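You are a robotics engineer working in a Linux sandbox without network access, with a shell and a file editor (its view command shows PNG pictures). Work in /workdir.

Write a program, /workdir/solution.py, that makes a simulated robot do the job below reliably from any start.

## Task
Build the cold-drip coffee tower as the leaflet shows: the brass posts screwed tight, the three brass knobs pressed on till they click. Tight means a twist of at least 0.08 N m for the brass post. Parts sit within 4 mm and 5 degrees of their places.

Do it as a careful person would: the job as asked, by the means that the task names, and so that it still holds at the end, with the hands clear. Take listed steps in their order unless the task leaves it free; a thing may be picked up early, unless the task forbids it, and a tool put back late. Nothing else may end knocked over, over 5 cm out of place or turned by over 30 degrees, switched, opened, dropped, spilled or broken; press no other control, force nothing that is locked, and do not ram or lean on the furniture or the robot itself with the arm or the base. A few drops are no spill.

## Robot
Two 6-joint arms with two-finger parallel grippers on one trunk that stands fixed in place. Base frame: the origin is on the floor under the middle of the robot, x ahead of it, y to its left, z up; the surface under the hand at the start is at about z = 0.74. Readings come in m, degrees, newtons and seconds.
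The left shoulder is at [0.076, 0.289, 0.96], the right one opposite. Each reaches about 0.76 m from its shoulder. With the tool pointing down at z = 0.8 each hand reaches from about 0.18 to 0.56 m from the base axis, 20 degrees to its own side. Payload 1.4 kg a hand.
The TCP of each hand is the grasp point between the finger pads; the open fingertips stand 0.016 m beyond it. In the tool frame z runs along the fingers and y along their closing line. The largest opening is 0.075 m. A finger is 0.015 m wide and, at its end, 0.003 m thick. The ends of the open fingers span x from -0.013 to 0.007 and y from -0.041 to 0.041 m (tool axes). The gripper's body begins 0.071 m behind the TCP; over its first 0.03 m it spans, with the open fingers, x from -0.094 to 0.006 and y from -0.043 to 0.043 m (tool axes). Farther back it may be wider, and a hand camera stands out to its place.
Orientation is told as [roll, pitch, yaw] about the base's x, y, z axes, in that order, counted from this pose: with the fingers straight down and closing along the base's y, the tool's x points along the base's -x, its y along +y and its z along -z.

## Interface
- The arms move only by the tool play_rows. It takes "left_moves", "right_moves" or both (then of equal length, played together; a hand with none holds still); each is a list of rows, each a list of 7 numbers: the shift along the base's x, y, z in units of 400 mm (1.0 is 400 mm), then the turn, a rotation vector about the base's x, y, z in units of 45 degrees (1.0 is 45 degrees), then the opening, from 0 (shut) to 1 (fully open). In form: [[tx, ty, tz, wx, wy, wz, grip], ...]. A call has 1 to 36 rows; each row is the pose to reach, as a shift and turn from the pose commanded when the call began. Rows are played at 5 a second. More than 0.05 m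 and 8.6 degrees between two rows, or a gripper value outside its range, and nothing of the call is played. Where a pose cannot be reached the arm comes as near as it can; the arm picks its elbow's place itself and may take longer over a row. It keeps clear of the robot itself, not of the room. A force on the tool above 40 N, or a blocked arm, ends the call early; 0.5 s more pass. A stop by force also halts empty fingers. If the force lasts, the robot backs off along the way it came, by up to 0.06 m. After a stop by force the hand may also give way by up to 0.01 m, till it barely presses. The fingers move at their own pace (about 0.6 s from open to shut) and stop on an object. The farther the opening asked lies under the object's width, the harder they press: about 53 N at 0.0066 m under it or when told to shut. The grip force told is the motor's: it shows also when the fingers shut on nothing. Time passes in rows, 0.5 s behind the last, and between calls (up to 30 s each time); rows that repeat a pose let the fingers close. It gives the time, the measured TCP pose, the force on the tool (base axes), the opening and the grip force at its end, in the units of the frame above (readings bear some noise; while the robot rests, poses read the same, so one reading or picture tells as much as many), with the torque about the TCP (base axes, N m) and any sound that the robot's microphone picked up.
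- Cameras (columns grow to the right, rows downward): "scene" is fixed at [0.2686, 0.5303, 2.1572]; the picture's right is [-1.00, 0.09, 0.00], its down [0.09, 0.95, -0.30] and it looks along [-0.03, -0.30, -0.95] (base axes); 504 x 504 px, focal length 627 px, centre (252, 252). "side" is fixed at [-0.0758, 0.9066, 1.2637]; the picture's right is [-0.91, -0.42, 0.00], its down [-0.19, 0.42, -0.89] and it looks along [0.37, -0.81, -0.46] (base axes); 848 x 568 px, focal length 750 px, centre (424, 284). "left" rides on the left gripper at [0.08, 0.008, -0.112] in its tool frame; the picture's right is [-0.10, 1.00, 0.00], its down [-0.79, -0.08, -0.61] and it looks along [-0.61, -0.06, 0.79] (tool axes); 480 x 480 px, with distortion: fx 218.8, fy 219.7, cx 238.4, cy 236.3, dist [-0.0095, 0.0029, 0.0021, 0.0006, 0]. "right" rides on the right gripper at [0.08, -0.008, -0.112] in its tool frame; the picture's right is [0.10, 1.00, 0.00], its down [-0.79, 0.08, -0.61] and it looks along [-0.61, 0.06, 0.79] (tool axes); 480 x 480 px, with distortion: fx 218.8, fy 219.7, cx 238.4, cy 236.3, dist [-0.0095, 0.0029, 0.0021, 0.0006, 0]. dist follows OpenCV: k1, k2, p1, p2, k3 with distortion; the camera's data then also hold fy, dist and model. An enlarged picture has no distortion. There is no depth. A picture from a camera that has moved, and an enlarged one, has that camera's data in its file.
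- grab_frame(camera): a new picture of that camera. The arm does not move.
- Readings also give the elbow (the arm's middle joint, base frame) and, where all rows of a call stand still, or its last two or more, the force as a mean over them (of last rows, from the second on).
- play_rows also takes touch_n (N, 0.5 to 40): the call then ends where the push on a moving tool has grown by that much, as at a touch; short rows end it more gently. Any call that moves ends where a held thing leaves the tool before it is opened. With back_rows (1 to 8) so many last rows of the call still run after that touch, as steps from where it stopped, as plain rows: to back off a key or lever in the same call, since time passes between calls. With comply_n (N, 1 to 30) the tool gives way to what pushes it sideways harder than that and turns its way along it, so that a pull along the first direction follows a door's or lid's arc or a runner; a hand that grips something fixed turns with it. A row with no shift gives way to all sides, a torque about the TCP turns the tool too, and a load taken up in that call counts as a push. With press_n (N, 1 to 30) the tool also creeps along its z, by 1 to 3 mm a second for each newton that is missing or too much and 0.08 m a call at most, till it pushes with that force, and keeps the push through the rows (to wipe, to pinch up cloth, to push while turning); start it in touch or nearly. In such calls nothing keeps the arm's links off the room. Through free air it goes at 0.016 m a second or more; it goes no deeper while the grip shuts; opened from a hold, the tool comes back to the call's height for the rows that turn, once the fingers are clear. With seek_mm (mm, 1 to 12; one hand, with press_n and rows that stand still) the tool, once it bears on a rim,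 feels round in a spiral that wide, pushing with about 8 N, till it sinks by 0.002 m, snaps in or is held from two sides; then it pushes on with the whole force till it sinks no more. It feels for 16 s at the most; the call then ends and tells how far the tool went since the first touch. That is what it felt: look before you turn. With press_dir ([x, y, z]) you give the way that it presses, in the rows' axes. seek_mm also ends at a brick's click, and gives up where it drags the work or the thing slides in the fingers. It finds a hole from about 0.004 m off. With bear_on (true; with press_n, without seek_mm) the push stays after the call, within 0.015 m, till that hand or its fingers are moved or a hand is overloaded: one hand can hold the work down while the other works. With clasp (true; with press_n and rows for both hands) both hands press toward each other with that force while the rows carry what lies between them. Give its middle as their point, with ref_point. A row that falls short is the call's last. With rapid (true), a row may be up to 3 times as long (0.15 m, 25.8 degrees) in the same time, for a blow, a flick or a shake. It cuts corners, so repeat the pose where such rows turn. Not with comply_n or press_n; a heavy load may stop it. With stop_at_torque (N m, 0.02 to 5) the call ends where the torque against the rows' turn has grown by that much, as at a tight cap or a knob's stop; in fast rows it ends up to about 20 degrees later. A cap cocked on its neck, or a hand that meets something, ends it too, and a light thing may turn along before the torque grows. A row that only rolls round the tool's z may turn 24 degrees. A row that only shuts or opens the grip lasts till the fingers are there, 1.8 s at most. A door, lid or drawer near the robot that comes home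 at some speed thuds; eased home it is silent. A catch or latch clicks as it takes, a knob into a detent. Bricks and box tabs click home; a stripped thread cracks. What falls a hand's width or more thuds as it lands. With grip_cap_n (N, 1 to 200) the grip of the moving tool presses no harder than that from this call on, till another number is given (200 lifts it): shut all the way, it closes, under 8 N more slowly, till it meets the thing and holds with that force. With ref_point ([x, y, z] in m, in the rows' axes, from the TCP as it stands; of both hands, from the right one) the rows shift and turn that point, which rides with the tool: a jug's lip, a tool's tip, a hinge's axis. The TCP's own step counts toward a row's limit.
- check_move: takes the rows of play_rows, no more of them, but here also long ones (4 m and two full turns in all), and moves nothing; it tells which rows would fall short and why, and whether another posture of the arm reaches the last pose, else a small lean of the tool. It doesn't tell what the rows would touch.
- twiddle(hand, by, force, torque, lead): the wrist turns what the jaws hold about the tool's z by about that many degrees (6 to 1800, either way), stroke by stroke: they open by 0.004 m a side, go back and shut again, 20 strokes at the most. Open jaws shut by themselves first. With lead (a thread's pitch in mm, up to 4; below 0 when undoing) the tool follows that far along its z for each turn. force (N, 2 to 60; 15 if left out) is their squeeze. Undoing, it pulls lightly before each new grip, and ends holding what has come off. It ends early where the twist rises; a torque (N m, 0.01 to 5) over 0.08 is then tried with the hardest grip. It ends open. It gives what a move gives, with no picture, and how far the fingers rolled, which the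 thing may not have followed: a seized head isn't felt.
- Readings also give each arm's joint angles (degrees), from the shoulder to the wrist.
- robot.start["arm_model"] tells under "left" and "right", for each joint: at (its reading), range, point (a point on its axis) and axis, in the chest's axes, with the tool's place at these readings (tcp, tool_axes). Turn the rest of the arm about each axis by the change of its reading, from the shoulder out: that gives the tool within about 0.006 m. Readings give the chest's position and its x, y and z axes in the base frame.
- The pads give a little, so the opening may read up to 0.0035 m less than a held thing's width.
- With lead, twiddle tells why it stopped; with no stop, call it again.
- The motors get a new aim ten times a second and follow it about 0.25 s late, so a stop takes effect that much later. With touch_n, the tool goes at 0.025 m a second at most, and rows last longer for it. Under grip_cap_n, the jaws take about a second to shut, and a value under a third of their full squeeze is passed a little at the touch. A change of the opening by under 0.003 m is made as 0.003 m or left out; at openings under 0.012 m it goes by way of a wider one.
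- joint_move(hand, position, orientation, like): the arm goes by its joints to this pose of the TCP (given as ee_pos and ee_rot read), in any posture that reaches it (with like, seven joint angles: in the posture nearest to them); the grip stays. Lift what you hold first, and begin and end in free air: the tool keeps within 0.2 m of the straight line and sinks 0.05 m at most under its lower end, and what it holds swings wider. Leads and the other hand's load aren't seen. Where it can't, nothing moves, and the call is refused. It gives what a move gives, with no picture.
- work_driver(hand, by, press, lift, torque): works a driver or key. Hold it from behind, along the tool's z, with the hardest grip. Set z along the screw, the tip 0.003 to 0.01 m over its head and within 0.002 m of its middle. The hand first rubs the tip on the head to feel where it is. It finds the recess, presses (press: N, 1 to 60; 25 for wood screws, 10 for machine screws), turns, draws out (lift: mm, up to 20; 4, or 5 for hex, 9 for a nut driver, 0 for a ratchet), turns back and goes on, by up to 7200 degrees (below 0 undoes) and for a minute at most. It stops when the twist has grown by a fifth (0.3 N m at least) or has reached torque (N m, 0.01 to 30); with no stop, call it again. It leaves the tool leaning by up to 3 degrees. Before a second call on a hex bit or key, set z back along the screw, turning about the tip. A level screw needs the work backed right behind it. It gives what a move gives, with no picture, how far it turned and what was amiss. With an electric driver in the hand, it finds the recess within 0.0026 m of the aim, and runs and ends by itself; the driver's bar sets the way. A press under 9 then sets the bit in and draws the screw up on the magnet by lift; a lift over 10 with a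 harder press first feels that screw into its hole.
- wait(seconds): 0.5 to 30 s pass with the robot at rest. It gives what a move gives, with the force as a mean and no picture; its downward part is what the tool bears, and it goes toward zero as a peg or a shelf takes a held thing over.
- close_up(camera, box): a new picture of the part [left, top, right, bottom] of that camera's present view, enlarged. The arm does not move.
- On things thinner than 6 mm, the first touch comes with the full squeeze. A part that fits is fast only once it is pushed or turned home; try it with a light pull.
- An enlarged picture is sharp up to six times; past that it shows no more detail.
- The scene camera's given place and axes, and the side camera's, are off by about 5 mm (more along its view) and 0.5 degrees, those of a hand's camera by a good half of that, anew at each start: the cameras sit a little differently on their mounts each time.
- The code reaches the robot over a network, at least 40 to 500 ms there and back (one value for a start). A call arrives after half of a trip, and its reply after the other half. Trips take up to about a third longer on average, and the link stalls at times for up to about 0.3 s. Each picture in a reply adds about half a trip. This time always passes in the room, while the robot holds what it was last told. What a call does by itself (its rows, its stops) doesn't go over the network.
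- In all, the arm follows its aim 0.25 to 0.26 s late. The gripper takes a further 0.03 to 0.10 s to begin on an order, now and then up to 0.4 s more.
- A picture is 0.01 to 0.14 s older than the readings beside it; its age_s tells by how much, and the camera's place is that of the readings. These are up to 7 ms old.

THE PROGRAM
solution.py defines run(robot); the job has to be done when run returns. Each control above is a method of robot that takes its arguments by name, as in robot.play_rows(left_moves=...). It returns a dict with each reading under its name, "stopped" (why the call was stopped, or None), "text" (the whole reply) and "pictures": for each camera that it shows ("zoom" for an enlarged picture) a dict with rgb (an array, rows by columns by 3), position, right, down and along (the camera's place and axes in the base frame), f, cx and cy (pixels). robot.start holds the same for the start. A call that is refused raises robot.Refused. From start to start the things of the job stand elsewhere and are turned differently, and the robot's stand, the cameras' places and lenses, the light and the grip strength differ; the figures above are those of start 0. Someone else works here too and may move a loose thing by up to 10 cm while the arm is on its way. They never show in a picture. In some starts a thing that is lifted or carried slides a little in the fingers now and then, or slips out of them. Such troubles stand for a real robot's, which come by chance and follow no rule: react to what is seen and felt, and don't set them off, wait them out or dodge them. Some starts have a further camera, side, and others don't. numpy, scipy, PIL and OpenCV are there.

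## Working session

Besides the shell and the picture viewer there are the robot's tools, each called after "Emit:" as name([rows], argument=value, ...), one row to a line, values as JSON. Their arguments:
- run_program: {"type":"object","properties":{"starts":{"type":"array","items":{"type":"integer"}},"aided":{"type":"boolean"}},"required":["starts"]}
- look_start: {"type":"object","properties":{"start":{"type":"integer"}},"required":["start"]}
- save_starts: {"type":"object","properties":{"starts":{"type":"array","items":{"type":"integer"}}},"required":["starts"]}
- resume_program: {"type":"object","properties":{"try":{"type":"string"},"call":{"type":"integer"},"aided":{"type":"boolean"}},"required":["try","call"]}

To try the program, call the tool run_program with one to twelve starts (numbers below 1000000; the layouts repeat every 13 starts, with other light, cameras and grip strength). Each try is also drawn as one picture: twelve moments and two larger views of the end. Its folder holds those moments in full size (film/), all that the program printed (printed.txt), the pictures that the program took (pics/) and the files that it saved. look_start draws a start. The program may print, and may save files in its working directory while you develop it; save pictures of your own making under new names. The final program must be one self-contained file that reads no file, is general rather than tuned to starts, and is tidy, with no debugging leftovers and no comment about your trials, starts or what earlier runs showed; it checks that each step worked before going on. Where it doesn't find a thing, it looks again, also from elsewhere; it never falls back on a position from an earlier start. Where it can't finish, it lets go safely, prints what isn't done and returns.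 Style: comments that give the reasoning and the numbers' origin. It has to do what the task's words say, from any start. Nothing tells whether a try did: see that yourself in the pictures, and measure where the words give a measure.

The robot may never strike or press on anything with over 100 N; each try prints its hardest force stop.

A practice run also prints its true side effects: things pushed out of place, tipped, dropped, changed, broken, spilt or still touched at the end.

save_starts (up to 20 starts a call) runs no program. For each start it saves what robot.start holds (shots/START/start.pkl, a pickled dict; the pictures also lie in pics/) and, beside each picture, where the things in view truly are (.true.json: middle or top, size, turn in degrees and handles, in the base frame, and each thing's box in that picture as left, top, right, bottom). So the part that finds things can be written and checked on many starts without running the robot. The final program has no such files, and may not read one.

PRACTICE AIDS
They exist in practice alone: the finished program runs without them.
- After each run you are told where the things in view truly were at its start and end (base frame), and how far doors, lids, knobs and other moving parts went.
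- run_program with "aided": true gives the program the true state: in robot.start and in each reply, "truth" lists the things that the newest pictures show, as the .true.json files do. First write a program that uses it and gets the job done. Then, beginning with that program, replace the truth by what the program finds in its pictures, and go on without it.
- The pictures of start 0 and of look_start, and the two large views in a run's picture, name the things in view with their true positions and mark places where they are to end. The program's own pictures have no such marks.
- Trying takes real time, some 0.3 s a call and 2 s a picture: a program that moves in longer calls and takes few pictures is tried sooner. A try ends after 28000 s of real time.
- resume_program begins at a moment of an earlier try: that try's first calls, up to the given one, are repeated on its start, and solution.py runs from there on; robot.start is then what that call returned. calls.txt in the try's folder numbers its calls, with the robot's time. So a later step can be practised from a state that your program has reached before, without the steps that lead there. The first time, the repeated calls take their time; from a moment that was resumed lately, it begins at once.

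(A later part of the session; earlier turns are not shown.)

```bash
cd /workdir; cat src/d_arm.py; cat dev/hook.py dev/main.py
```

```text
# ---------------------------------------------------------------------- arms

JOINTS = [0, 1, 3, 4, 5, 6]  # the readings list a seventh joint that this arm lacks
NEUTRAL = DEG * np.array([0, 0, 90, 90, 90, 0])  # upper arm upright, tool straight down
FULL = 0.075  # widest opening
# Measured on the arm: how far each joint trails its command by friction, idle and per
# N m of load; its stiffness (N m per rad), how much it bends per N m, and its play.
LAG = DEG * np.array([0.3, 0.26, 0.52, 0.38, 0.38, 0.36])
LAG_GROWTH = DEG * np.array([0, 0.06, 0, 0.21, 0.39, 0])
STIFFNESS = np.array([80.0, 80, 80, 10, 10, 10])
BENDING = DEG * np.array([0, 0.08, 0.08, 0.35, 0.35, 0])
PLAY = DEG * np.array([0.13, 0, 0, 0, 0.07, 0])
# Spread of the errors that change from start to start: shift of the whole arm,
# the joints' zeros, the camera's mount, and the bending of arm and wrist.
SPREAD = np.r_[[0.02] * 3, DEG * np.array([0.5, 1, 1, 3, 3, 3]), [3 * MM] * 3, [0.35 * DEG] * 3, 0.3, 0.5]


def linkage(home, axes, points, turns):
    """Tool pose, joint axes and points on them after the joints have turned."""
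    T, moved = np.eye(4), []
    for axis, point, turn in zip(axes, points, np.moveaxis(turns, -1, 0)):
        T = T @ pose(point, rot(np.multiply.outer(turn, axis))) @ pose(-point)
        moved.append((T[..., :3, :3] @ axis, apply(T, point)))
    return T @ home, *(np.stack(column, -2) for column in zip(*moved))


class Arm:
    """One arm.  Poses are true ones: the readings corrected by a model of
    their errors, which the hand's camera calibrates."""

    def __init__(self, robot, side):
        self.robot, self.side = robot, side
        start = robot.start
        model = start["arm_model"][side]
        chest = pose(start["chest position"], np.array(start["chest axes"]).T)
        self.q = DEG * np.array(model["at"])[JOINTS]
        self.limits = DEG * np.array(model["range"])[JOINTS].T
        tool = chest @ pose(model["tcp"], np.array(model["tool_axes"]).T)
        home, axes, self.points = linkage(tool, np.array(model["axis"])[JOINTS] @ chest[:3, :3].T,
                                          apply(chest, model["point"])[JOINTS], NEUTRAL - self.q)
        # In the neutral posture the arm lies in one plane, square to the base.
        self.shoulder = self.points[0] * (1, 1, 0)
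        self.points[:, 1] = home[1, 3] = self.shoulder[1]
        self.home, self.axes = pose(home[:3, 3], DOWN), axes.round()
        self.lens = View(start["pictures"][side])
        self.told_mount = inv(self.chain(self.q)[0]) @ self.lens.told
        self.errors, self.play = np.zeros(len(SPREAD)), np.zeros(6)
        self.command = self.q  # joint angles last asked for
        self.hitch = None  # why the last rows were not played through
        self.rested = True
        self.opening = FULL
        self.load = 0.0  # weight in the hand
        self.snaps = 0  # how many were heard while this arm worked
        self.barred = []  # postures that the robot has refused
        self.take(start)

    # Kinematics

    def chain(self, q):
        return linkage(self.home, self.axes, self.points, q - NEUTRAL)

    def jacobian(self, q, point=(0, 0, 0)):
        T, axes, points = self.chain(q)
        return np.c_[cross(axes, apply(T, point) - points), axes].T

    def weight_torques(self, q):
        """Torque of the links' weight on each joint; masses of a typical 5 kg arm."""
        T, axes, points = self.chain(q)
        p = np.moveaxis(points, -2, 0)
        centres = np.stack([p[0], (p[1] + p[2]) / 2, (p[2] + p[3]) / 2, (p[3] + p[4]) / 2, p[5],
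                            apply(T, (-0.044, 0, -0.085))], -2)
        borne = 9.81 * np.triu(np.tile([0, 1.3, 1.0, 0.45, 0.4, 0.7], (6, 1)))
        return (axes * cross(borne @ centres - borne.sum(1)[:, None] * points, -UP)).sum(-1)

    def bias(self, q, errors):
        """True less read joint angles."""
        return errors[3:9] + BENDING * self.weight_torques(q) * (1 + np.repeat(errors[15:], 3))

    def tool(self, q=None):
        """True tool pose, now or at the readings q."""
        q = self.q + self.play if q is None else q
        return pose(self.errors[:3]) @ self.chain(q + self.bias(q, self.errors))[0]

    @property
    def mount(self):
        return self.told_mount @ nudge(self.errors[9:15])

    def solve(self, T):
        """The readings at which the tool truly is at T, and how far they are from
        the joints' limits (below 0 if T is out of reach)."""
        wrist = np.r_[self.points[5, :2], self.points[4, 2]]  # where the last two axes meet
        at = apply(T @ inv(self.home), wrist) - self.errors[:3] - self.shoulder
        swing = np.arctan2(at[..., 1], at[..., 0])
        R = rot(np.multiply.outer(-swing, UP)) @ T[..., :3, :3] @ DOWN
        pitch = np.arctan2(R[..., 0, 2], R[..., 2, 2])
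        # In the arm's plane, as complex numbers: outward + i upward.
        corners = (np.vstack([self.points[1:4], wrist]) - self.shoulder) @ (1, 0, 1j)
        upper, fore, drop = np.diff(corners)
        span = norm(at[..., :2], axis=-1) + 1j * at[..., 2] - corners[0] - drop * np.exp(-1j * pitch)
        cos = (abs(span) ** 2 - abs(upper) ** 2 - abs(fore) ** 2) / abs(2 * upper * fore)
        bend = np.arccos(np.clip(cos, -1, 1))
        elbow = np.angle(fore / upper) + np.maximum(bend, 8 * DEG)
        lift = np.angle((upper + fore * np.exp(-1j * elbow)) / span)
        turns = np.stack([swing, lift, elbow, pitch - lift - elbow, -np.arcsin(np.clip(R[..., 1, 2], -1, 1)),
                          np.arctan2(R[..., 1, 0], R[..., 1, 1])], -1)
        true = NEUTRAL + turns * self.axes.sum(1)
        q = true - self.bias(true - self.errors[3:9], self.errors)
        # A nearly straight elbow (under 12 degrees) counts as a limit, too.
        return q, np.minimum(np.minimum(q - self.limits[0], self.limits[1] - q).min(-1), bend - 12 * DEG)

    def bearing(self, position):
        """Direction from the shoulder."""
        return np.arctan2(position[..., 1] - self.shoulder[1], position[..., 0] - self.shoulder[0])

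    # Motion

    def take(self, reply):
        """Keep a reply's readings."""
        def reading(name):
            return np.array(reply[f"{self.side}_{name}"], float)
        # Angles come in tenths of a degree; the position sharpens them.
        q = DEG * reading("joint angles")[JOINTS]
        J = self.jacobian(q)[:3]
        q = q + J.T @ np.linalg.solve(J @ J.T + 0.01 * np.eye(3), reading("ee_pos") - self.chain(q)[0][:3, 3])
        self.q, self.play = q, np.clip(self.play - (q - self.q), -PLAY, PLAY)
        self.width, self.moment, self.reply = float(reading("width")), reading("moment"), reply
        self.snaps += any(sound in str(reply.get("heard")) for sound in ("snap", "click"))

    def jump(self, q):
        """Go to q by the robot's own joint move, which also makes the command known."""
        T = self.chain(q)[0]
        angles = Rotation.from_matrix(T[:3, :3] @ DOWN).as_euler("xyz", degrees=True)
        try:
            self.take(self.robot.joint_move(hand=self.side, position=T[:3, 3].tolist(), orientation=angles.tolist(),
                                            like=np.insert(q / DEG, 2, 0).tolist()))
            self.command = self.q if self.reply["stopped"] else q
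        except self.robot.Refused:
            self.command = self.q  # right but for the friction
        self.rested = False

    def rows(self, path):
        """The arguments of play_rows or check_move for a path of joint angles."""
        origin, grip = self.chain(self.command)[0], np.clip(self.opening / FULL, 0, 1)
        rows = [[*(T[:3, 3] - origin[:3, 3]) / 0.4, *rotvec(T[:3, :3] @ origin[:3, :3].T) / (45 * DEG), grip]
                for T in self.chain(path)[0]]
        return {self.side + "_moves": np.array(rows).tolist()}

    def vet(self, goal):
        """Make sure that the robot, which shuns its own body, lets the hand go straight to `goal`."""
        q = self.solve(goal)[0]
        # Commands lead the joints by a few millimetres, which may be toward the body.
        path = np.linspace(self.command, self.solve(pose(MM * np.array([-3, 0, -3])) @ goal)[0], 4)[1:]
        if "meet the robot" in self.robot.check_move(**self.rows(path))["text"]:
            self.barred.append(q)
            raise Trouble(f"the {self.side} hand would come too near the robot")

    def send(self, commands, opening=None, **options):
        """Play joint commands, one a row; tells whether all were played."""
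        self.opening = self.opening if opening is None else opening
        limit = (2.7 if options.get("rapid") else 0.9) * np.array([0.05, 8.6 * DEG])
        path, last = [], self.command
        for q in np.clip(commands, self.limits[0] + 0.2 * DEG, self.limits[1] - 0.2 * DEG):
            poses = self.chain(np.linspace(last, q, 9))[0]
            step = np.max([norm(offset(A, B).reshape(2, 3), axis=1) for A, B in zip(poses, poses[1:])], axis=0)
            path += list(np.linspace(last, q, 2 + int(max(8 * step / limit)))[1:])
            last = q
        for chunk in np.array_split(path, 1 + (len(path) - 1) // 36):
            reply = self.robot.play_rows(**self.rows(chunk), **options)
            self.take(reply)
            self.command, self.rested = chunk[-1], False
            self.hitch = reply["stopped"] or ("out of reach" if "out of reach" in reply["text"] else None)
            if self.hitch:
                self.jump(self.q + self.effort(self.q))  # the command is no longer the one sent
                if "left the tool" in self.hitch:
                    raise Lost(f"the {self.side} hand has lost what it held")
                return False
        return True

    def lag(self, q):
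        return LAG + LAG_GROWTH * abs(self.weight_torques(q) - self.jacobian(q)[2] * self.load)

    def effort(self, q, push=0.0):
        """What a command needs beyond q to bear the load and push down with `push` N."""
        return self.jacobian(q)[2] * (self.load - push) / STIFFNESS

    def trace(self, path, opening=None, push=0.0, **options):
        """Follow joint angles, leading each joint by its friction lag."""
        lead, last, commands = np.zeros(6), self.q, []
        for q in path:
            moved = abs(q - last) > 0.1 * DEG
            lead, last = np.where(moved, np.sign(q - last) * self.lag(q), lead), np.where(moved, q, last)
            commands.append(q + lead + self.effort(q, push))
        return self.send(commands, opening, **options)

    def move(self, goal, speed=0.1, **options):
        """Go straight to a true pose, or as near as the joints allow."""
        here = self.tool()
        d = offset(here, goal)
        count = 1 + int(max(norm(d[:3]) / (0.2 * speed), norm(d[3:]) / (7 * DEG)))
        path = self.solve(here @ nudge(np.outer(np.arange(1, count + 1) / count, d)))[0]
        return self.trace(path - self.play, **options)

    def nod(self, point, dz):
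        """Move `point` (tool axes) up or down by the shoulder alone: one joint cannot stray from its arc."""
        turn = dz / self.jacobian(self.q, point)[2, 1]
        self.trace(self.q + np.outer((0.3, 0.55, 0.8, 1), turn * np.eye(6)[1]))

    def settle(self, goal, point=(0, 0, 0), tolerance=0.6 * MM, lever=0.02, height=0.4, tries=12):
        """Bring `point` (tool axes) to where it is with the tool at `goal`.  A joint
        that moves stops about 0.15 degrees off at random, so each go moves as few
        as pay.  A turn counts by `lever` (m), an error in z by the share `height`."""
        weights = np.array([1, 1, height, 0.02, 0.02, lever])
        extra = np.zeros(6)
        for k in range(tries + 1):
            here = self.tool()
            error = weights * np.r_[apply(goal, point) - apply(here, point), rotvec(goal[:3, :3] @ here[:3, :3].T)]
            if k == tries or norm(error) < tolerance * (1 + k / 12):
                return norm(error)
            J, choices = weights[:, None] * self.jacobian(self.q, point), []
            for joints in (list(c) for count in (1, 2, 3, 4, 6) for c in combinations(range(6), count)):
                step, A = np.zeros(6), J[:, joints]
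                step[joints] = np.linalg.solve(A.T @ A + 1e-5 * np.eye(len(joints)), A.T @ error)
                choices.append((norm(error - J @ step) ** 2 + (0.1 * DEG * norm(A)) ** 2, step))
            step = min(choices, key=lambda choice: choice[0])[1]
            way, before, lag = np.sign(step), self.q, self.lag(self.q)
            extra = np.where(extra * way > 0, extra, 0)
            self.send([self.q + step + way * (lag + PLAY) + abs(way) * self.play + extra + self.effort(self.q)])
            extra = np.where(abs(self.q - before) < 0.08 * DEG, extra + 0.3 * way * lag, 0)

    def grip(self, opening, **options):
        """Work the fingers with the joints relaxed where they are."""
        self.trace([self.q], opening, **options)

    # Sight

    def look(self, points):
        """A picture, enlarged round the true world points."""
        if not self.rested:
            # A picture is older than its readings, and the soft arm swings on for a moment.
            self.take(self.robot.wait(seconds=0.6))
            self.rested = True
        box = frame(self.lens, apply(inv(self.tool() @ self.mount), points))
        view = View(self.robot.close_up(camera=self.side, box=box)["pictures"]["zoom"])
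        # The arm may have crept on since its last reading; the picture tells by how much.
        T, now = self.chain(self.q)[0], view.told @ inv(self.told_mount)
        weights = np.repeat([1, 0.2], 3)
        J = weights[:, None] * self.jacobian(self.q)
        crept = weights * np.r_[now[:3, 3] - T[:3, 3], rotvec(now[:3, :3] @ T[:3, :3].T)]
        step = np.linalg.solve(J.T @ J + 1e-4 * np.eye(6), J.T @ crept)
        self.q, self.play = self.q + step, np.clip(self.play - step, -PLAY, PLAY)
        view.pose = self.tool() @ self.mount
        view.cover = [(finger_shape(self.width), inv(self.mount))]
        return view

    def calibrate(self, sightings, fingers):
        """Fit the error model to sightings (joint angles, fit, true pose of the
        thing) and to a fit of the fingers.  Gives each sighting's misfit."""
        def whitening(fit, floor):
            return inv(np.linalg.cholesky(inv(fit.information + np.eye(6)) + np.diag(np.repeat(floor, 3) ** 2)))
        q, fits, things = zip(*sightings)
        q, things = np.array(q), np.array(things)
        # The model leaves about 0.5 mm and 0.12 degrees unexplained.
        scales = [whitening(fingers, (0.3 * MM, 0.3 * DEG))] + [whitening(fit, (0.5 * MM, 0.12 * DEG)) for fit in fits]

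        def residuals(errors):
            mount = self.told_mount @ nudge(errors[9:15])
            seen = inv(pose(errors[:3]) @ self.chain(q + self.bias(q, errors))[0] @ mount) @ things
            rows = np.concatenate([scale @ offset(fit.T, T)
                                   for scale, fit, T in zip(scales, [fingers, *fits], [inv(mount), *seen])])
            return np.r_[rows / (1 + rows ** 2 / 9) ** 0.25, errors / SPREAD]
        result = least_squares(residuals, self.errors, x_scale=SPREAD, max_nfev=30)
        self.errors = result.x
        return norm(result.fun[6:-len(SPREAD)].reshape(-1, 6), axis=1)


# ---- development hooks (not part of the final program)
import pickle, time, os, functools, traceback, sys
np.set_printoptions(precision=2,suppress=True,linewidth=220,legacy='1.25')
U6=np.array([1e3]*3+[1/DEG]*3)
SHAPES={k:v.shape for k,v in KIT.items()}
_N=[0]; _R=[None]
def LOG(*a):
    r=_R[0]
    if r is None: return
    with open('log.txt','a') as f: print(f'[{r.n} {r.t:.0f}]',*a,file=f)
def STATUS(arm,tag=''):
    r=arm.reply; LOG(tag,'F',np.array(r.get(arm.side+'_mean force',r[arm.side+'_wrist_force'])),'M',arm.moment,'w %.1f g %.0f'%(arm.width*1e3,r[arm.side+'_grip_force']))
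def overlay(view,items,k=1):
    im=cv2.resize(view.rgb[:,:,::-1],None,fx=k,fy=k,interpolation=cv2.INTER_CUBIC) if k!=1 else view.rgb[:,:,::-1].copy()
    for (shape,T,cover),col in zip(items,[(0,255,0),(255,0,255),(255,255,0),(0,0,255)]*9):
        P,W,u,n=view.edges(shape,T,cover)
        for p in u: cv2.circle(im,tuple(np.rint(((p+.5)*k-.5)*4).astype(int).tolist()),2,col,-1,cv2.LINE_AA,2)
    return im
def SNAP(view,items,name):
    if _R[0] is None: return
    os.makedirs('dbg',exist_ok=True); n=_R[0].n
    im=overlay(view,items); cv2.putText(im,f'{n} {name}',(3,14),0,.45,(0,0,255),1)
    f=f'dbg/{n:04d}'
    while os.path.exists(f+'.jpg'): f+='b'
    cv2.imwrite(f+'.jpg',im)
    pickle.dump((view.pose,[(T,) for _,T,_ in items],name),open(f+'.pkl','wb'))
def DUMP(job,name,x): pickle.dump(x,open(name+'.pkl','wb'))
class Proxy:
    def __init__(s,robot,n=0): s.r=robot; s.n=n; s.start=robot.start; s.Refused=robot.Refused; s.t=robot.start['time']; _R[0]=s
    def __getattr__(s,k):
        f=getattr(s.r,k)
        def g(**kw):
            s.n+=1; r=f(**kw); s.t=r.get('time',s.t)
            if r.get('stopped'): LOG('!! STOPPED',r['stopped'][:90])
            if r.get('heard'): LOG('!! HEARD',r['heard'])
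            if 'out of reach' in r.get('text',''): LOG('!! SHORT',r['text'][r['text'].index('out of reach'):][44:150].split(chr(10))[0])
            if k in('play_rows','joint_move'):
                with open('rec.pkl','ab') as o: pickle.dump((s.n,k,kw,{a:b for a,b in r.items() if a not in('pictures','text')}),o)
            return r
        return g
_take=Arm.take
def _take2(self,reply):
    cmd=getattr(self,'_cmd',None); self._cmd=None; _take(self,reply)
    if _R[0] is not None and cmd is not None:
        with open('joints.pkl','ab') as o: pickle.dump((_R[0].n,self.side,cmd,self.q.copy(),self.play.copy()),o)
Arm.take=_take2
_send=Arm.send
def _send2(self,commands,*a,**k):
    self._cmd=np.array(commands)[-1]; return _send(self,commands,*a,**k)
Arm.send=_send2
def _enc(x):
    if isinstance(x,Kind): return ('KIND',x.name)
    if isinstance(x,Part): return ('PART',x.kind.name,x.T,{k:v for k,v in x.__dict__.items() if k not in('kind','T')})
    if isinstance(x,(list,tuple)): return type(x)(map(_enc,x))
    return x
def _dec(x):
    if isinstance(x,tuple) and x and isinstance(x[0],str) and x[0]=='KIND': return KIT[x[1]]
    if isinstance(x,tuple) and x and isinstance(x[0],str) and x[0]=='PART':
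        p=Part(KIT[x[1]],x[2]); p.__dict__.update(x[3]); return p
    if isinstance(x,(list,tuple)): return type(x)(map(_dec,x))
    return x
def CHECKPOINT(job,name):
    if _R[0] is None: return
    st={k:_enc(v) for k,v in job.__dict__.items() if k in('base','built','loose','rack','shift','area','surveys')}; st['stands']=job.stands.astype(np.float16)
    arms=[{k:v for k,v in a.__dict__.items() if k not in('robot','reply','lens')} for a in job.arms]
    if not os.path.exists('first.pkl'): pickle.dump(job.robot.start,open('first.pkl','wb'))
    pickle.dump((job.robot.n,st,arms),open(f'ck{name}_{job.robot.n}.pkl','wb')); LOG('==== checkpoint',name)
def RESTORE(robot,path):
    n,st,arms=pickle.load(open(path,'rb')); first=pickle.load(open(os.path.dirname(path)+'/first.pkl','rb'))
    if robot is None:
        class p: pass
    else: p=Proxy(robot,n)
    p.start=first; job=Job(p)
    job.__dict__.update({k:_dec(v) for k,v in st.items()}); job.stands=job.stands.astype(float).round(3)
    for a,d in zip(job.arms,arms): a.__dict__.update(d)
    return job


def run(robot):
    ck=open('/workdir/dev/resume.txt').read().strip() if robot.start['time']>1 else None
    try:
        job=RESTORE(robot,ck) if ck else Job(Proxy(robot))
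        try: (job.build if ck else job.work)()
        except Trouble as e: LOG(traceback.format_exc()); print('FAILED at',len(job.built),repr(e)[:200])
        else: print('DONE',job.robot.t,'setbacks',open('log.txt').read().count('SETBACK'))
        job.leave()
    except Exception as e:
        LOG(traceback.format_exc()); print('CRASH',repr(e)[:200])
```

```bash
cd /workdir; cat src/a_geom.py src/b_shapes.py
```

```text
from itertools import combinations, product

import cv2
import numpy as np
from numpy.linalg import inv, norm
from scipy.linalg import block_diag
from scipy.optimize import least_squares
from scipy.spatial import ConvexHull
from scipy.spatial.transform import Rotation

MM = 0.001
DEG = np.pi / 180
UP = np.array([0.0, 0.0, 1.0])
DOWN = np.diag([-1.0, 1.0, -1.0])  # tool axes at roll = pitch = yaw = 0
TABLE = 0.74  # given; the hands' calibration absorbs what is left over


class Trouble(Exception):
    """A step did not work out."""


class Lost(Trouble):
    """A part is not where it should be."""


class TowerLost(Lost):
    """The tower is not where it should be."""


# --------------------------------------------------------------------- poses
# Poses are 4 x 4 matrices; most helpers also take whole arrays of them.

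def rot(vector):
    vector = np.asarray(vector, float)
    if vector.ndim == 1:
        return cv2.Rodrigues(vector)[0]
    return Rotation.from_rotvec(np.nan_to_num(vector).reshape(-1, 3)).as_matrix().reshape(*vector.shape, 3)


def rotvec(matrix):
    return Rotation.from_matrix(matrix).as_rotvec()


def pose(position=(0, 0, 0), rotation=np.eye(3)):
    T = np.zeros(np.broadcast_shapes(np.shape(position)[:-1], rotation.shape[:-2]) + (4, 4))
    T[..., :3, :3], T[..., :3, 3], T[..., 3, 3] = rotation, position, 1
    return T


def upright(position=(0, 0, 0), yaw=0.0):
    return pose(position, rot(np.multiply.outer(yaw, UP)))


def apply(T, points):
    points = np.asarray(points, float)
    return points @ T[..., :3, :3].swapaxes(-1, -2) + (T[..., :3, 3] if points.ndim == 1 else T[..., None, :3, 3])


def nudge(d):
    """The pose for a shift d[:3] and a turn d[3:]."""
    return pose(d[..., :3], rot(d[..., 3:]))


def offset(A, B):
    """Shift and turn from A to B in A's axes: B = A @ nudge(offset(A, B))."""
    D = inv(A) @ B
    return np.r_[D[:3, 3], rotvec(D[:3, :3])]


def raised(T, dz):
    return pose(np.multiply.outer(dz, UP)) @ T


def turned(T, centre, yaw):
    """T turned about the plumb line through `centre`."""
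    return upright(centre, yaw) @ pose(-centre) @ T


def yaw_of(T):
    return np.arctan2(T[1, 0] - T[0, 1], T[0, 0] + T[1, 1])


def lean_of(T):
    return np.arccos(np.clip(T[..., 2, 2], -1, 1))


def levelled(T, z=None):
    return upright((T[0, 3], T[1, 3], T[2, 3] if z is None else z), yaw_of(T))


def wrap(angle, period=2 * np.pi):
    return (angle + period / 2) % period - period / 2


def heading(yaw):
    return np.stack([np.cos(yaw), np.sin(yaw), 0 * yaw], -1)


def tool_pose(position, yaw, tilt):
    """Fingers pointing down and, by `tilt`, toward `yaw`; they close level."""
    return upright(position, yaw) @ pose(rotation=rot(np.multiply.outer(tilt, (0, -1, 0))) @ DOWN)


def unit(v):
    return v / (norm(v, axis=-1, keepdims=True) + 1e-12)


def apart(A, B):
    """Level distance between two poses."""
    return norm(A[:2, 3] - B[:2, 3])


def cross(a, b):
    return a[..., [1, 2, 0]] * b[..., [2, 0, 1]] - a[..., [2, 0, 1]] * b[..., [1, 2, 0]]

# -------------------------------------------------------------------- shapes
# All sizes are in mm and were measured on enlarged pictures of the kit.  A
# shape's origin is the middle of its underside.

CORNERS = 60 * MM * np.array([heading(a * DEG) for a in (0, 120, 240)])
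BASE_TOP, BRASS_BODY, BLACK_BODY, SHELF = 18 * MM, 90 * MM, 72 * MM, 10 * MM
RACK_TOP = 14 * MM


def circle(r, z, count):
    """Points of a level circle and their tangents."""
    a = (np.arange(count) + 0.5) * 2 * np.pi / count
    c, s = np.cos(a), np.sin(a)
    return np.c_[r * c, r * s, np.full(count, z)], np.c_[-s, c, 0 * a]


def segment(a, b, count):
    t = (np.arange(count)[:, None] + 0.5) / count
    return a + (b - a) * t, np.tile(unit(b - a), (count, 1))


def triangle(r):
    """Outline and outward normals of a plate whose corners have radius r."""
    points, normals = [], []
    for k in range(3):
        arc = np.array([heading((120 * k + a) * DEG) for a in np.linspace(-55, 55, 12)])
        side = np.tile(heading((120 * k + 60) * DEG), (30, 1))
        points += [CORNERS[k] + r * arc, segment(CORNERS[k], CORNERS[(k + 1) % 3], 30)[0] + r * side]
        normals += [arc, side]
    return np.vstack(points), np.vstack(normals)


def solid(points):
    """The bounding planes of a convex body."""
    return np.unique(ConvexHull(points).equations.round(7), axis=0)


class Shape:
    """The edges a thing shows in a picture and the solids that hide edges."""

    def __init__(self):
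        self.lines, self.walls, self.plates, self.solids = [], [], [], []

    def rim(self, r, z, weight=1.0, at=(0, 0, 0)):
        points, tangents = circle(r * MM, z * MM, int(np.clip(3 * r, 16, 72)))
        self.lines.append((points + at, tangents, weight))
        return self

    def wall(self, r0, z0, r1, z1, weight=1.0, at=(0, 0, 0), opaque=True):
        """A cylinder or cone; its outline depends on where it is seen from."""
        r0, z0, r1, z1 = MM * np.array([r0, z0, r1, z1])
        if weight:
            self.walls.append((np.array(at, float), r0, z0, r1, z1, weight))
        if opaque:
            self.solids.append(solid(np.vstack([circle(r0, z0, 16)[0], circle(r1, z1, 16)[0]]) + at))
        return self

    def plate(self, r, thickness, bevel, foot):
        """A triangular plate; `foot` weighs its lower edge, which a shadow may blur."""
        points, normals = triangle((r - bevel) * MM)
        low, high = bevel * MM, (thickness - bevel) * MM
        self.plates.append((points, normals, low, high, bevel * MM, foot))
        core = triangle((r - bevel / 2) * MM)[0][::3]
        self.solids.append(solid(np.vstack([core + low / 2 * UP, core + (high + low / 2) * UP])))
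        return self

    def add(self, other, at):
        """Take in another shape, shifted to `at`."""
        self.lines += [(p + at, d, w) for p, d, w in other.lines]
        self.walls += [(w[0] + at, *w[1:]) for w in other.walls]
        self.plates += [(p[0] + at, *p[1:]) for p in other.plates]
        self.solids += [np.c_[s[:, :3], s[:, 3] - s[:, :3] @ at] for s in other.solids]
        return self

    def edges(self, eye):
        """Points, tangents and weights of all edges as seen from `eye`."""
        found = [(p, d, np.full(len(p), w)) for p, d, w in self.lines]
        for at, r0, z0, r1, z1, weight in self.walls:
            e = eye - at
            cos = (r0 + (r1 - r0) / (z1 - z0) * (e[2] - z0)) / (np.hypot(e[0], e[1]) + 1e-9)
            for sign in (-1, 1) if abs(cos) < 0.98 else ():
                out = heading(np.arctan2(e[1], e[0]) + sign * np.arccos(cos))
                p, d = segment(at + r0 * out + z0 * UP, at + r1 * out + z1 * UP,
                               max(2, int((z1 - z0) / (2 * MM) + 0.25)))
                found.append((p, d, np.full(len(p), weight)))
        for points, normals, low, high, bevel, foot in self.plates:
            tangents = np.c_[-normals[:, 1], normals[:, 0], normals[:, 2]]
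            for z, sign, weight in ((high, 1, 1.0), (low, -1, foot)):
                sight = eye - points - z * UP
                out, up = unit(np.c_[(sight * normals).sum(1), sight[:, 2]]).T
                grazing = normals * abs(up)[:, None] + sign * abs(out)[:, None] * UP
                keep = sign * out * up < 0
                found.append(((points + z * UP + bevel * grazing)[keep], tangents[keep],
                              np.full(keep.sum(), weight)))
        return [np.concatenate(column) for column in zip(*found)]


def base_shape(studs=(0, 1, 2)):
    shape = Shape().plate(21.85, 18, 2, foot=0.05).rim(33.57, 22.95).rim(30, 22.95)
    for k in studs:
        shape.wall(2.95, 19, 2.95, 27, 2, at=CORNERS[k]).rim(1.9, 29, 0.3, at=CORNERS[k])
    return shape


def shelf_shape(hole):
    shape = Shape().plate(15, 10, 0.1, foot=0.3).rim(hole, 10)
    for corner in CORNERS:
        shape.rim(3.55, 10, at=corner)
    return shape


def post_shape(body, pin):
    return (Shape().wall(7.41, 0, 7.41, body).rim(7.46, 0).rim(7.5, body)
            .wall(2.96, body, 2.96, body + pin - 2).wall(2.96, body + pin - 2, 1.7, body + pin)
            .rim(1.7, body + pin, 0.3))


def knob_shape():
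    return (Shape().rim(8.95, 0).wall(8.88, 0, 8.88, 13.7).wall(8.88, 13.7, 7.5, 17.1).wall(7.5, 17.1, 4, 19.6)
            .rim(7.5, 17.1, 0.5).rim(4, 19.6, 0.5))


def carafe_shape():
    shape = Shape().wall(29, 2, 29, 46, 0.7, opaque=False).rim(28.5, 0.5, 0.3)
    return shape.wall(26.8, 50.3, 22.5, 63.3, 1.5).rim(26.8, 50.3).rim(22.5, 63.3).rim(22.9, 69, 0.5)


def cup_shape():
    shape = Shape().wall(28, 18, 28, 48, opaque=False).rim(28, 48).rim(26, 48, 0.5)
    shape.wall(25.6, 20, 25.6, 36, 0.5).rim(25.6, 36).rim(28, 18, 0.5)
    return shape.wall(22, 2, 22, 18, 0.5).rim(21, 0, 0.3)


def screen_shape():
    shape = Shape().wall(23.6, 0, 23.6, 2, 0).rim(23.6, 2).wall(4, 2, 4, 11, 0.5)
    return shape.wall(6.5, 11, 6.5, 20.5).rim(6.2, 20.7, 0.5).rim(6.5, 11, 0.5)


def tank_shape():
    shape = Shape().wall(29, 18, 29, 78, opaque=False).rim(29, 78).rim(27, 78, 0.5)
    return shape.rim(29, 18, 0.5).wall(17.2, 3, 17.2, 18, 0.5).rim(17.2, 3, 0.3)


def lid_shape():
    shape = Shape().wall(29, 7, 29, 11.6).rim(29, 7, 0.5).rim(28.7, 11.9).wall(24, 0, 26, 7, 0.3)
    return shape.rim(24, 0, 0.2).wall(6, 12, 6, 20, 0).wall(9, 20, 9, 29.3, 0.5).rim(8.7, 29.7, 0.5)


class Kind:
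    """A kind of part: its shape, the cylinder round it, and the colour that
    level rings (r, z) on it show."""

    def __init__(self, name, shape, radius, height, colour, rings, count=1):
        self.name, self.shape, self.count, self.colour = name, shape, count, colour
        self.radius, self.height = radius * MM, height * MM
        self.probes = np.vstack([circle(r * MM, z * MM, 16 // len(rings))[0] for r, z in rings])
        self.floor = TABLE + RACK_TOP * ("post" in name)  # what it stands on at the start
        self.plate = bool(shape.plates)
        self.period = 120 * DEG * self.plate  # the turn after which it looks the same
        self.bulk = Shape().wall(radius, 0, radius, height, 0) if name in ("carafe", "cup", "tank") else shape


# Colours as logarithms against the table's: brightness, red over green and
# green over blue; each with its spread under different lights.
DARK_WOOD, PALE_WOOD = ((-0.6, 0.08, -0.02), (0.3, 0.09, 0.18)), ((0.13, -0.04, 0), (0.2, 0.06, 0.1))
BRASS, BLACK = ((-0.45, 0.15, 1.3), (0.5, 0.15, 0.55)), ((-1.5, 0, 0.1), (0.55, 0.2, 0.35))
COFFEE, LEATHER = ((-1.03, 0.11, 0), (0.25, 0.1, 0.18)), ((-0.35, 0.05, 0.14), (0.22, 0.12, 0.2))
STEEL, BLUE = ((0.1, -0.22, -0.3), (0.45, 0.08, 0.12)), ((-0.49, -0.46, -0.36), (0.35, 0.18, 0.22))
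BARE = (0, 0, 0), (0.4, 0.07, 0.12)

# The plainest to tell come first; what they cover is not searched again.
KIT = {kind.name: kind for kind in (
    Kind("base", base_shape(), 82, 29, DARK_WOOD, [(40, 18), (20, 18)]),
    Kind("dark shelf", shelf_shape(23), 75, 10, DARK_WOOD, [(36, 10)]),
    Kind("pale shelf", shelf_shape(18), 75, 10, PALE_WOOD, [(32, 10)]),
    Kind("tank", tank_shape(), 29, 78, BLUE, [(18, 35), (18, 60)]),
    Kind("cup", cup_shape(), 28, 48, COFFEE, [(13, 36)]),
    Kind("lid", lid_shape(), 29, 30, DARK_WOOD, [(19, 12)]),
    Kind("screen", screen_shape(), 24, 21, STEEL, [(16, 2)]),
    Kind("brass post", post_shape(89.9, 22), 7.5, 112, BRASS, [(3, z) for z in (15, 38, 60, 82)], 3),
    Kind("black post", post_shape(71.9, 18), 7.5, 90, BLACK, [(3, z) for z in (12, 30, 48, 65)], 3),
    Kind("carafe", carafe_shape(), 29, 69, LEATHER, [(24.5, 56)]),
    Kind("knob", knob_shape(), 9, 20, BRASS, [(4, 7), (4, 13)], 3))}

# A finger in tool axes, as its camera shows it: at each z, the x of the pad's
# far edge and the finger's thickness.  The near edge runs at x = 6.2.
FINGER = MM * np.array([(14.2, -5.75, 2.3), (6.2, -13.5, 4.0), (-6.8, -22.9, 6.0),
                        (-18.8, -30.3, 9.8), (-30.8, -38.0, 15.1), (-48.0, -58.0, 24.0), (-60.0, -94.0, 31.0)])


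def finger_shape(width):
    shape = Shape()
    z, far, thick = FINGER[:-1].T
    for side in (-1, 1):
        inner = np.c_[far, np.full(len(z), side * width / 2), z]
        outer = np.c_[np.full(len(z), 6.2 * MM), side * (width / 2 + thick), z]
        tip = np.array([(4.5 * MM, side * (width / 2 + y * MM), 17.2 * MM) for y in (0.5, 2.5)])
        for line in (inner, outer):
            shape.lines += [(*segment(a, b, 5), 1.0) for a, b in zip(line[:4], line[1:5])]
        shape.lines.append((*segment(*tip, 3), 3.0))
        across = np.array([0, 1, 0])
        shape.solids.append(solid(np.vstack([tip, inner, outer, inner + (outer - inner) * across,
                                             outer + (inner - outer) * across])))
    body = [(x, y, z) for x in (-0.094, 0.008) for y in (-0.07, 0.07) for z in (-0.2, -0.052)]
    shape.solids.append(solid(np.array(body)))
    return shape
```

```bash
cd /workdir; cat src/c_vision.py; cat dev/lib.py; cat dev/plan_all.py; cat dev/lg.sh
```

```text
# -------------------------------------------------------------------- vision

def hidden(points, eye, solids, margin):
    """Which points lie behind one of the solids, grown by `margin`."""
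    covered = np.zeros(len(points), bool)
    for planes in solids:
        height = points @ planes[:, :3].T + planes[:, 3] - margin
        rate = (eye - points) @ planes[:, :3].T
        t = -height / np.where(abs(rate) < 1e-12, 1e-12, rate)
        covered |= np.where(rate < 0, t, 0).max(1) < np.where(rate >= 0, t, 1).min(1)
    return covered


def sectors(normals):
    return np.rint(np.arctan2(normals[:, 1], normals[:, 0]) * 8 / np.pi).astype(int) % 8


class Fit:
    """A shape's pose in camera axes, the share of its edges (0 to 1) that the picture
    bears out, how firmly the picture fixes the pose, and the leeway that is left."""

    def __init__(self, T, leeway, score=0.0, information=np.zeros((6, 6))):
        self.T, self.score, self.information = T, score, information
        self.leeway = np.linalg.cholesky(inv(information + inv(leeway @ leeway.T)))


class View:
    """A picture, with the means to lay a shape's edges over it."""

    def __init__(self, picture):
        self.rgb = cv2.GaussianBlur(picture["rgb"], (0, 0), 0.8)
        self.size = np.array(self.rgb.shape[1::-1])
        self.focal = np.array([picture["f"], picture.get("fy", picture["f"])])
        self.centre = np.array([picture["cx"], picture["cy"]]) - 0.5  # to array indices
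        self.distortion = picture.get("dist")
        axes = np.c_[picture["right"], picture["down"], picture["along"]]
        self.told = pose(picture["position"], Rotation.from_matrix(axes).as_matrix())
        self.pose = self.told
        self.cover = []  # (shape, its pose in camera axes) of what stands in the way
        self.known_strengths = {}

    def pixels(self, points):
        u = points[..., :2] / np.maximum(points[..., 2:], 1e-3)
        if self.distortion is not None:
            k1, k2, p1, p2 = self.distortion[:4]
            x, y = u[..., 0], u[..., 1]
            r2 = np.minimum(x * x + y * y, 4)
            u = u * (1 + k1 * r2 + k2 * r2 * r2)[..., None] + np.stack(
                [2 * p1 * x * y + p2 * (r2 + 2 * x * x), p1 * (r2 + 2 * y * y) + 2 * p2 * x * y], -1)
        return u * self.focal + self.centre

    def contains(self, u):
        return ((u > 3) & (u < self.size - 4)).all(-1)

    def colours(self, u):
        u = u.astype(np.float32)
        return np.float32(cv2.remap(self.rgb, u[..., 0], u[..., 1], cv2.INTER_LINEAR, borderMode=cv2.BORDER_REPLICATE))

    def uncovered(self, points, cover=()):
        """Which points (camera axes) are in the picture and in plain sight."""
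        free = self.contains(self.pixels(points)) & (points[:, 2] > 0.02)
        for shape, T in [*self.cover, *cover]:
            free &= ~hidden(apply(inv(T), points), inv(T)[:3, 3], shape.solids, 0.8 * MM)
        return free

    def edges(self, shape, T, cover=()):
        """The visible edge points, their weights, pixels and image normals."""
        eye = inv(T)[:3, 3]
        points, tangents, weights = shape.edges(eye)
        keep = self.uncovered(apply(T, points), cover) & ~hidden(points, eye, shape.solids, -0.3 * MM)
        points, tangents = points[keep], tangents[keep]
        u = self.pixels(apply(T, points))
        along = unit(self.pixels(apply(T, points + 1e-4 * tangents)) - u)
        return points, weights[keep], u, along[:, ::-1] * (-1, 1)

    def nearest_edges(self, u, normals, span):
        """Per point, the strongest near colour step along its normal: (pixels off, strength)."""
        reach = int(min(2 * span.max(), 40)) + 3
        steps = np.arange(-reach, reach + 1)
        line = u[:, None] + steps[None, :, None] * normals[:, None]
        along = (normals[:, ::-1] * (1, -1))[:, None]
        colour = sum(self.colours(line + k * along) for k in (-2, 0, 2)) / 3
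        change = colour[:, 2:] - colour[:, :-2]
        grey = change.mean(-1, keepdims=True)
        # Hue counts double: shadows change only the brightness.
        size = np.sqrt(grey[..., 0] ** 2 + 4 * ((change - grey) ** 2).mean(-1))
        before, here, after = size[:, :-2], size[:, 1:-1], size[:, 2:]
        contrast = here / (colour[:, 2:-2].mean(-1) + 40)
        strength = np.where((here >= before) & (here > after), contrast / (contrast + 0.08), 0)
        place = steps[2:-2] + np.clip(0.5 * (before - after) / np.minimum(before - 2 * here + after, -1e-6),
                                      -0.5, 0.5)
        best = np.arange(len(u)), (strength * np.exp(-0.5 * (place / span[:, None]) ** 2)).argmax(1)
        return place[best], strength[best]

    def refine(self, shape, T, leeway, cover=(), spans=(3, 2, 1, 0.6, 0.4), prior=None):
        """Draw the shape onto the picture's edges, searching `spans` mm round by
        round.  The columns of `leeway` are its likely departures from `prior`."""
        prior = T if prior is None else prior
        # Blur and shading make things look a fraction of a pixel stouter or thinner.  This
        # swell is a seventh unknown; else a thin post would seem millimetres nearer or farther.
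        doubt = 0.04 * MM + 0.25 * abs(T[2, 3]) / self.focal[0]
        stiffness, swell = block_diag(inv(leeway @ leeway.T), doubt ** -2), 0.0
        for span in spans:
            points, weights, u, normals = self.edges(shape, T, cover)
            if len(points) < 12:
                return Fit(T, leeway)
            outward = unit(points * (1, 1, 0))

            def across(T, swell):
                """How far each edge point lies along its normal."""
                return ((self.pixels(apply(T, points + swell * outward)) - u) * normals).sum(1)
            scale = self.focal[0] * MM / apply(T, points)[:, 2]  # pixels per mm
            span = np.maximum(span * scale, 1.5)
            place, strength = self.nearest_edges(u, normals, span)
            slope = np.stack([across(T @ nudge(d[:6]), d[6]) for d in 1e-5 * np.eye(7)], 1) / 1e-5
            # An edge is good to 0.15 mm and 0.4 pixels; four neighbours count as one.
            trust = weights * strength ** 2 / (4 * ((0.15 * scale) ** 2 + 0.4 ** 2))
            for _ in range(4):
                error = place - across(T, swell)
                w = trust / (1 + (2 * error / span) ** 2) ** 2
                information = slope.T @ (slope * w[:, None])
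                step = np.linalg.solve(information + stiffness,
                                       slope.T @ (w * error) - stiffness @ np.r_[offset(prior, T), swell])
                T, swell = T @ nudge(step[:6]), np.clip(swell + step[6], -0.4 * MM, 0.4 * MM)
        shared = information[:6, 6]
        information = information[:6, :6] - np.outer(shared, shared) / (information + stiffness)[6, 6]
        support = strength * np.exp(-0.5 * (error / np.maximum(0.3 * scale, 1)) ** 2)
        return Fit(T, leeway, np.average(support, weights=weights), information)

    def strengths(self, stride):
        """Per sector of direction, how much of an edge (0 to 1) each pixel is."""
        if stride not in self.known_strengths:
            image = cv2.GaussianBlur(np.log(self.rgb + np.float32(30)), (0, 0), 0.6 * stride)
            image = 2 * image - image.mean(-1, keepdims=True)
            dx, dy = (cv2.Sobel(image, -1, *order) * stride / 8 for order in ((1, 0), (0, 1)))
            angles = np.arange(8, dtype=np.float32)[:, None, None] * np.float32(np.pi / 8)
            xx, xy, yy = ((a * b).mean(-1) for a, b in ((dx, dx), (dx, dy), (dy, dy)))
            size = np.sqrt(abs(xx * np.cos(angles) ** 2 + xy * np.sin(2 * angles) + yy * np.sin(angles) ** 2))
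            across = np.maximum(size - np.roll(size, 4, axis=0), 0)
            self.known_strengths[stride] = across / (across + 0.03)
        return self.known_strengths[stride]

    def sweep(self, shape, T, reach, cover=(), count=1):
        """Slide the shape's edges over the picture by up to `reach` m.  Gives,
        for the best matches, the turn of the camera that brings it there."""
        points, weights, u, normals = self.edges(shape, T, cover)
        if len(points) < 12:
            return []
        middle = apply(T, points).mean(0)
        scale = self.focal[0] / middle[2]
        stride = max(1, int(0.6 * MM * scale))
        reach = int(reach * scale / stride + 1) * stride
        sector = sectors(normals)
        votes = np.zeros((2 * reach // stride + 1,) * 2, np.float32)
        for k, strength in enumerate(self.strengths(stride)):
            strength = np.pad(strength, reach)
            for (x, y), w in zip(np.rint(u[sector == k]).astype(int), weights[sector == k]):
                votes += w * strength[y:y + 2 * reach + 1:stride, x:x + 2 * reach + 1:stride]
        turns = []
        for _ in range(count):
            y, x = np.unravel_index(votes.argmax(), votes.shape)
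            cv2.circle(votes, (int(x), int(y)), max(2, int(2 * MM * scale / stride)), 0, -1)
            ray = middle / middle[2]
            moved = ray + np.r_[(np.array([x, y]) * stride - reach) / self.focal, 0]
            turns.append(pose(rotation=rot(np.cross(unit(ray), unit(moved)))))
        return turns

    def find(self, shape, T, reach, leeway, cover=(), count=3):
        """The best fit within about `reach` m, across the line of sight, of T.  Where
        several look much alike, the one that strains the leeway least wins."""
        starts, points = [T], self.edges(shape, T, cover)[0]
        for turn in self.sweep(shape, T, reach, cover, count):
            # Of all ways to get there, take the likeliest under the leeway.
            middle = points.mean(0)
            u = self.pixels(apply(T, middle))
            slope = np.stack([self.pixels(apply(T @ nudge(d), middle)) - u for d in 1e-5 * leeway.T], 1)
            step = np.linalg.pinv(slope / 1e-5) @ (self.pixels(apply(turn @ T, middle)) - u)
            starts.append(T @ nudge(leeway @ step))
        fits = [self.refine(shape, start, leeway, cover, prior=T) for start in starts]
        return max(fits, key=lambda fit: fit.score - 0.008 * norm(inv(leeway) @ offset(T, fit.T)) ** 2)


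def frame(view, points):
    """The square of the view round points in camera axes; enlarging is sharp up to six times."""
    u = np.clip(view.pixels(points), 0, view.size)
    half = np.clip(np.ptp(u, axis=0).max() / 2, view.size.min() / 12, view.size.min() / 2)
    middle = np.clip((u.min(0) + u.max(0)) / 2, half, view.size - half)
    return np.r_[middle - half, middle + half].astype(int).tolist()
import glob as _g
for _f in sorted(_g.glob('/workdir/src/[a-z]_*.py'))+['/workdir/dev/hook.py']: exec(compile(open(_f).read(),_f,'exec'))
NAMES={'tower base':'base','glass carafe':'carafe','grounds cup':'cup','drip screen':'screen','blue water tank':'tank','tank lid':'lid','brass knob':'knob'}
def tpose(t):
    n=NAMES.get(t['name'],t['name']); T=upright((*t['centre'][:2],t['foot_top_z'][0]),(t['yaw']+90)*DEG)
    if n=='base' or 'shelf' in n: T=T@pose((-.015,0,0))
    return n,T
def mkview(rgb,focal,centre):
    return View(dict(rgb=rgb,f=focal[0],fy=focal[1],cx=centre[0]+.5,cy=centre[1]+.5,right=[1,0,0],down=[0,1,0],along=[0,0,1],position=[0,0,0]))
def fit_dims(make,par,items,rounds=4,spans=(1.2,.8,.5),free=None):
    """items: [view,T,leeway,prior]; par in mm"""
    names=free or list(par)
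    for rd in range(rounds):
        A=np.eye(len(names))/2.**2; g=np.zeros(len(names)); S=make(**par); qs=[]
        for it in items:
            v,T,lee,prior=it[:4]
            f=v.refine(S,T,lee,spans=spans,prior=prior); it[1]=T=f.T; qs.append(f.score)
            P,W,u,n=v.edges(S,T); eye=inv(T)[:3,3]; P0=S.edges(eye)[0]
            idx=np.linalg.norm(P[:,None]-P0[None],axis=2).argmin(1)
            sc=v.focal[0]*MM/apply(T,P)[:,2]; sp=np.maximum(spans[0]*sc,1.5); r,st=v.nearest_edges(u,n,sp)
            w=W*st**2/(4*((.15*sc)**2+.16))/(1+(2*r/sp)**2)**2
            Jp=np.stack([((v.pixels(apply(T@nudge(e*1e-5),P))-u)*n).sum(1)/1e-5 for e in np.eye(6)],1); cols=[]
            for k in names:
                P1=make(**dict(par,**{k:par[k]+1e-4})).edges(eye)[0]
                cols.append(((v.pixels(apply(T,P1[idx]))-u)*n).sum(1)/1e-4 if len(P1)==len(P0) else 0*r)
            Js=np.stack(cols,1); Pi=np.diag(1/np.array(lee)**2)
            Hi=np.linalg.inv(Jp.T@(Jp*w[:,None])+Pi); C=Js.T@(Jp*w[:,None])
            A+=Js.T@(Js*w[:,None])-C@Hi@C.T; g+=Js.T@(w*r)-C@Hi@(Jp.T@(w*r)-Pi@offset(prior,T))
        for k,x in zip(names,np.linalg.solve(A,g)): par[k]+=float(x)
    print({k:round(par[k],2) for k in names},'q',round(np.mean(qs),3),'sd',np.sqrt(np.diag(np.linalg.inv(A))))
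    return par
import json
def loadpic(p):
    d=json.load(open(p+'.json')); d['rgb']=cv2.imread(p+'.png')[:,:,::-1].copy(); return d
def truth(n):
    out={}
    for m in (n%13,n%13+13):
        for f in _g.glob(f'/workdir/shots/{m}/pics/*.true.json'):
            t=json.load(open(f)); t=t if isinstance(t,list) else t['things']
            for x in t:
                k,T=tpose(x)
                if k in SHAPES: out[(k,*np.round(T[:2,3],2))]=(k,T)
    res=[]
    for k,T in out.values():
        if not any(k==k2 and apart(T,T2)<.01 for k2,T2 in res): res.append((k,T))
    return res
def tiles(n):
    d=_g.glob(f'/workdir/runs/01[23]_start{n}')[0]
    return View(loadpic(d+'/pics/003_scene')),[View(loadpic(f[:-4])) for f in sorted(_g.glob(d+'/pics/0*_zoom.png'))[:8]]
def callpics(run):
    """call number -> picture dict"""
    import json
    calls=[int(l.split()[0]) for l in open(f'/workdir/runs/{run}/calls.txt') if 'close_up' in l]
    fs=sorted(_g.glob(f'/workdir/runs/{run}/pics/*_zoom.json'),key=lambda f:int(os.path.basename(f).split('_')[0]))
    assert len(calls)==len(fs),(len(calls),len(fs))
    def load(n):
        f=fs[calls.index(n)]; d=json.load(open(f)); d['rgb']=cv2.imread(f[:-4]+'png')[:,:,::-1].copy(); return View(d)
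    return load
exec(open('/workdir/dev/lib.py').read())
import sys
class R: pass
for n in map(int,sys.argv[1:]):
    r=R(); r.start=pickle.load(open(f'shots/{n%13}/start.pkl','rb')); job=Job(r)
    full,ts=tiles(26+n); S=[(v,PATCHES[v.uncovered(apply(inv(v.pose),PATCHES))]) for v in ts]
    job.scene_sights=lambda:S; DUMP=lambda *a:0; job.survey(False,True); job.stands=stand_heights([S],[T[:3,3] for _,T in job.things()]); job.shift=(job.base[:3,3]-dict(truth(n))['base'][:3,3])
    job.rack=[p.T[:3,3] for p in job.loose if p.kind.floor>TABLE]
    job.area=ConvexHull([T[:2,3] for _,T in job.things()]).equations
    H=job.room(job.arms[0]).heights; cv2.imwrite(f'/tmp/m{n:02d}.png',cv2.applyColorMap(np.uint8(np.clip((H[100:520,80:720]-.74)/.3,0,1)**.5*255),cv2.COLORMAP_JET)[::-1,::-1])
    out=[]; t0=time.time()
    for kind,h in HANDLING.items():
        for at in sorted((CORNERS if kind.count>1 else np.zeros((1,3)))+h.seat*UP,key=lambda at:-apply(job.base,at)[0]):
            ps=[(job.plan(p,job.base@pose(at)),p) for p in job.loose if p.kind is kind]
            if ps:
                pl,p=min(ps,key=lambda x:x[0][0]); job.loose.remove(p)
                (pl[0]>1) and out.append(f"{kind.name[:2]+kind.name[-2:]}:"+(f"{pl[1].side[0]}{lean_of(pl[2]@pose(rotation=DOWN))/DEG:.0f}/{pl[0]:.1f}{'' if pl[4] is None else 'STAGE'}" if pl[0]<np.inf else 'XXXX'))
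            job.built.append((kind,at))
    print(n,' '.join(out),'%.0fs'%(time.time()-t0))
#!/bin/bash
# lg.sh run [from-pattern]
grep -v "times; it has\|KEY stop\|\] found\|\] travel" /workdir/runs/$1/log.txt | cut -c1-${W:-190}
```

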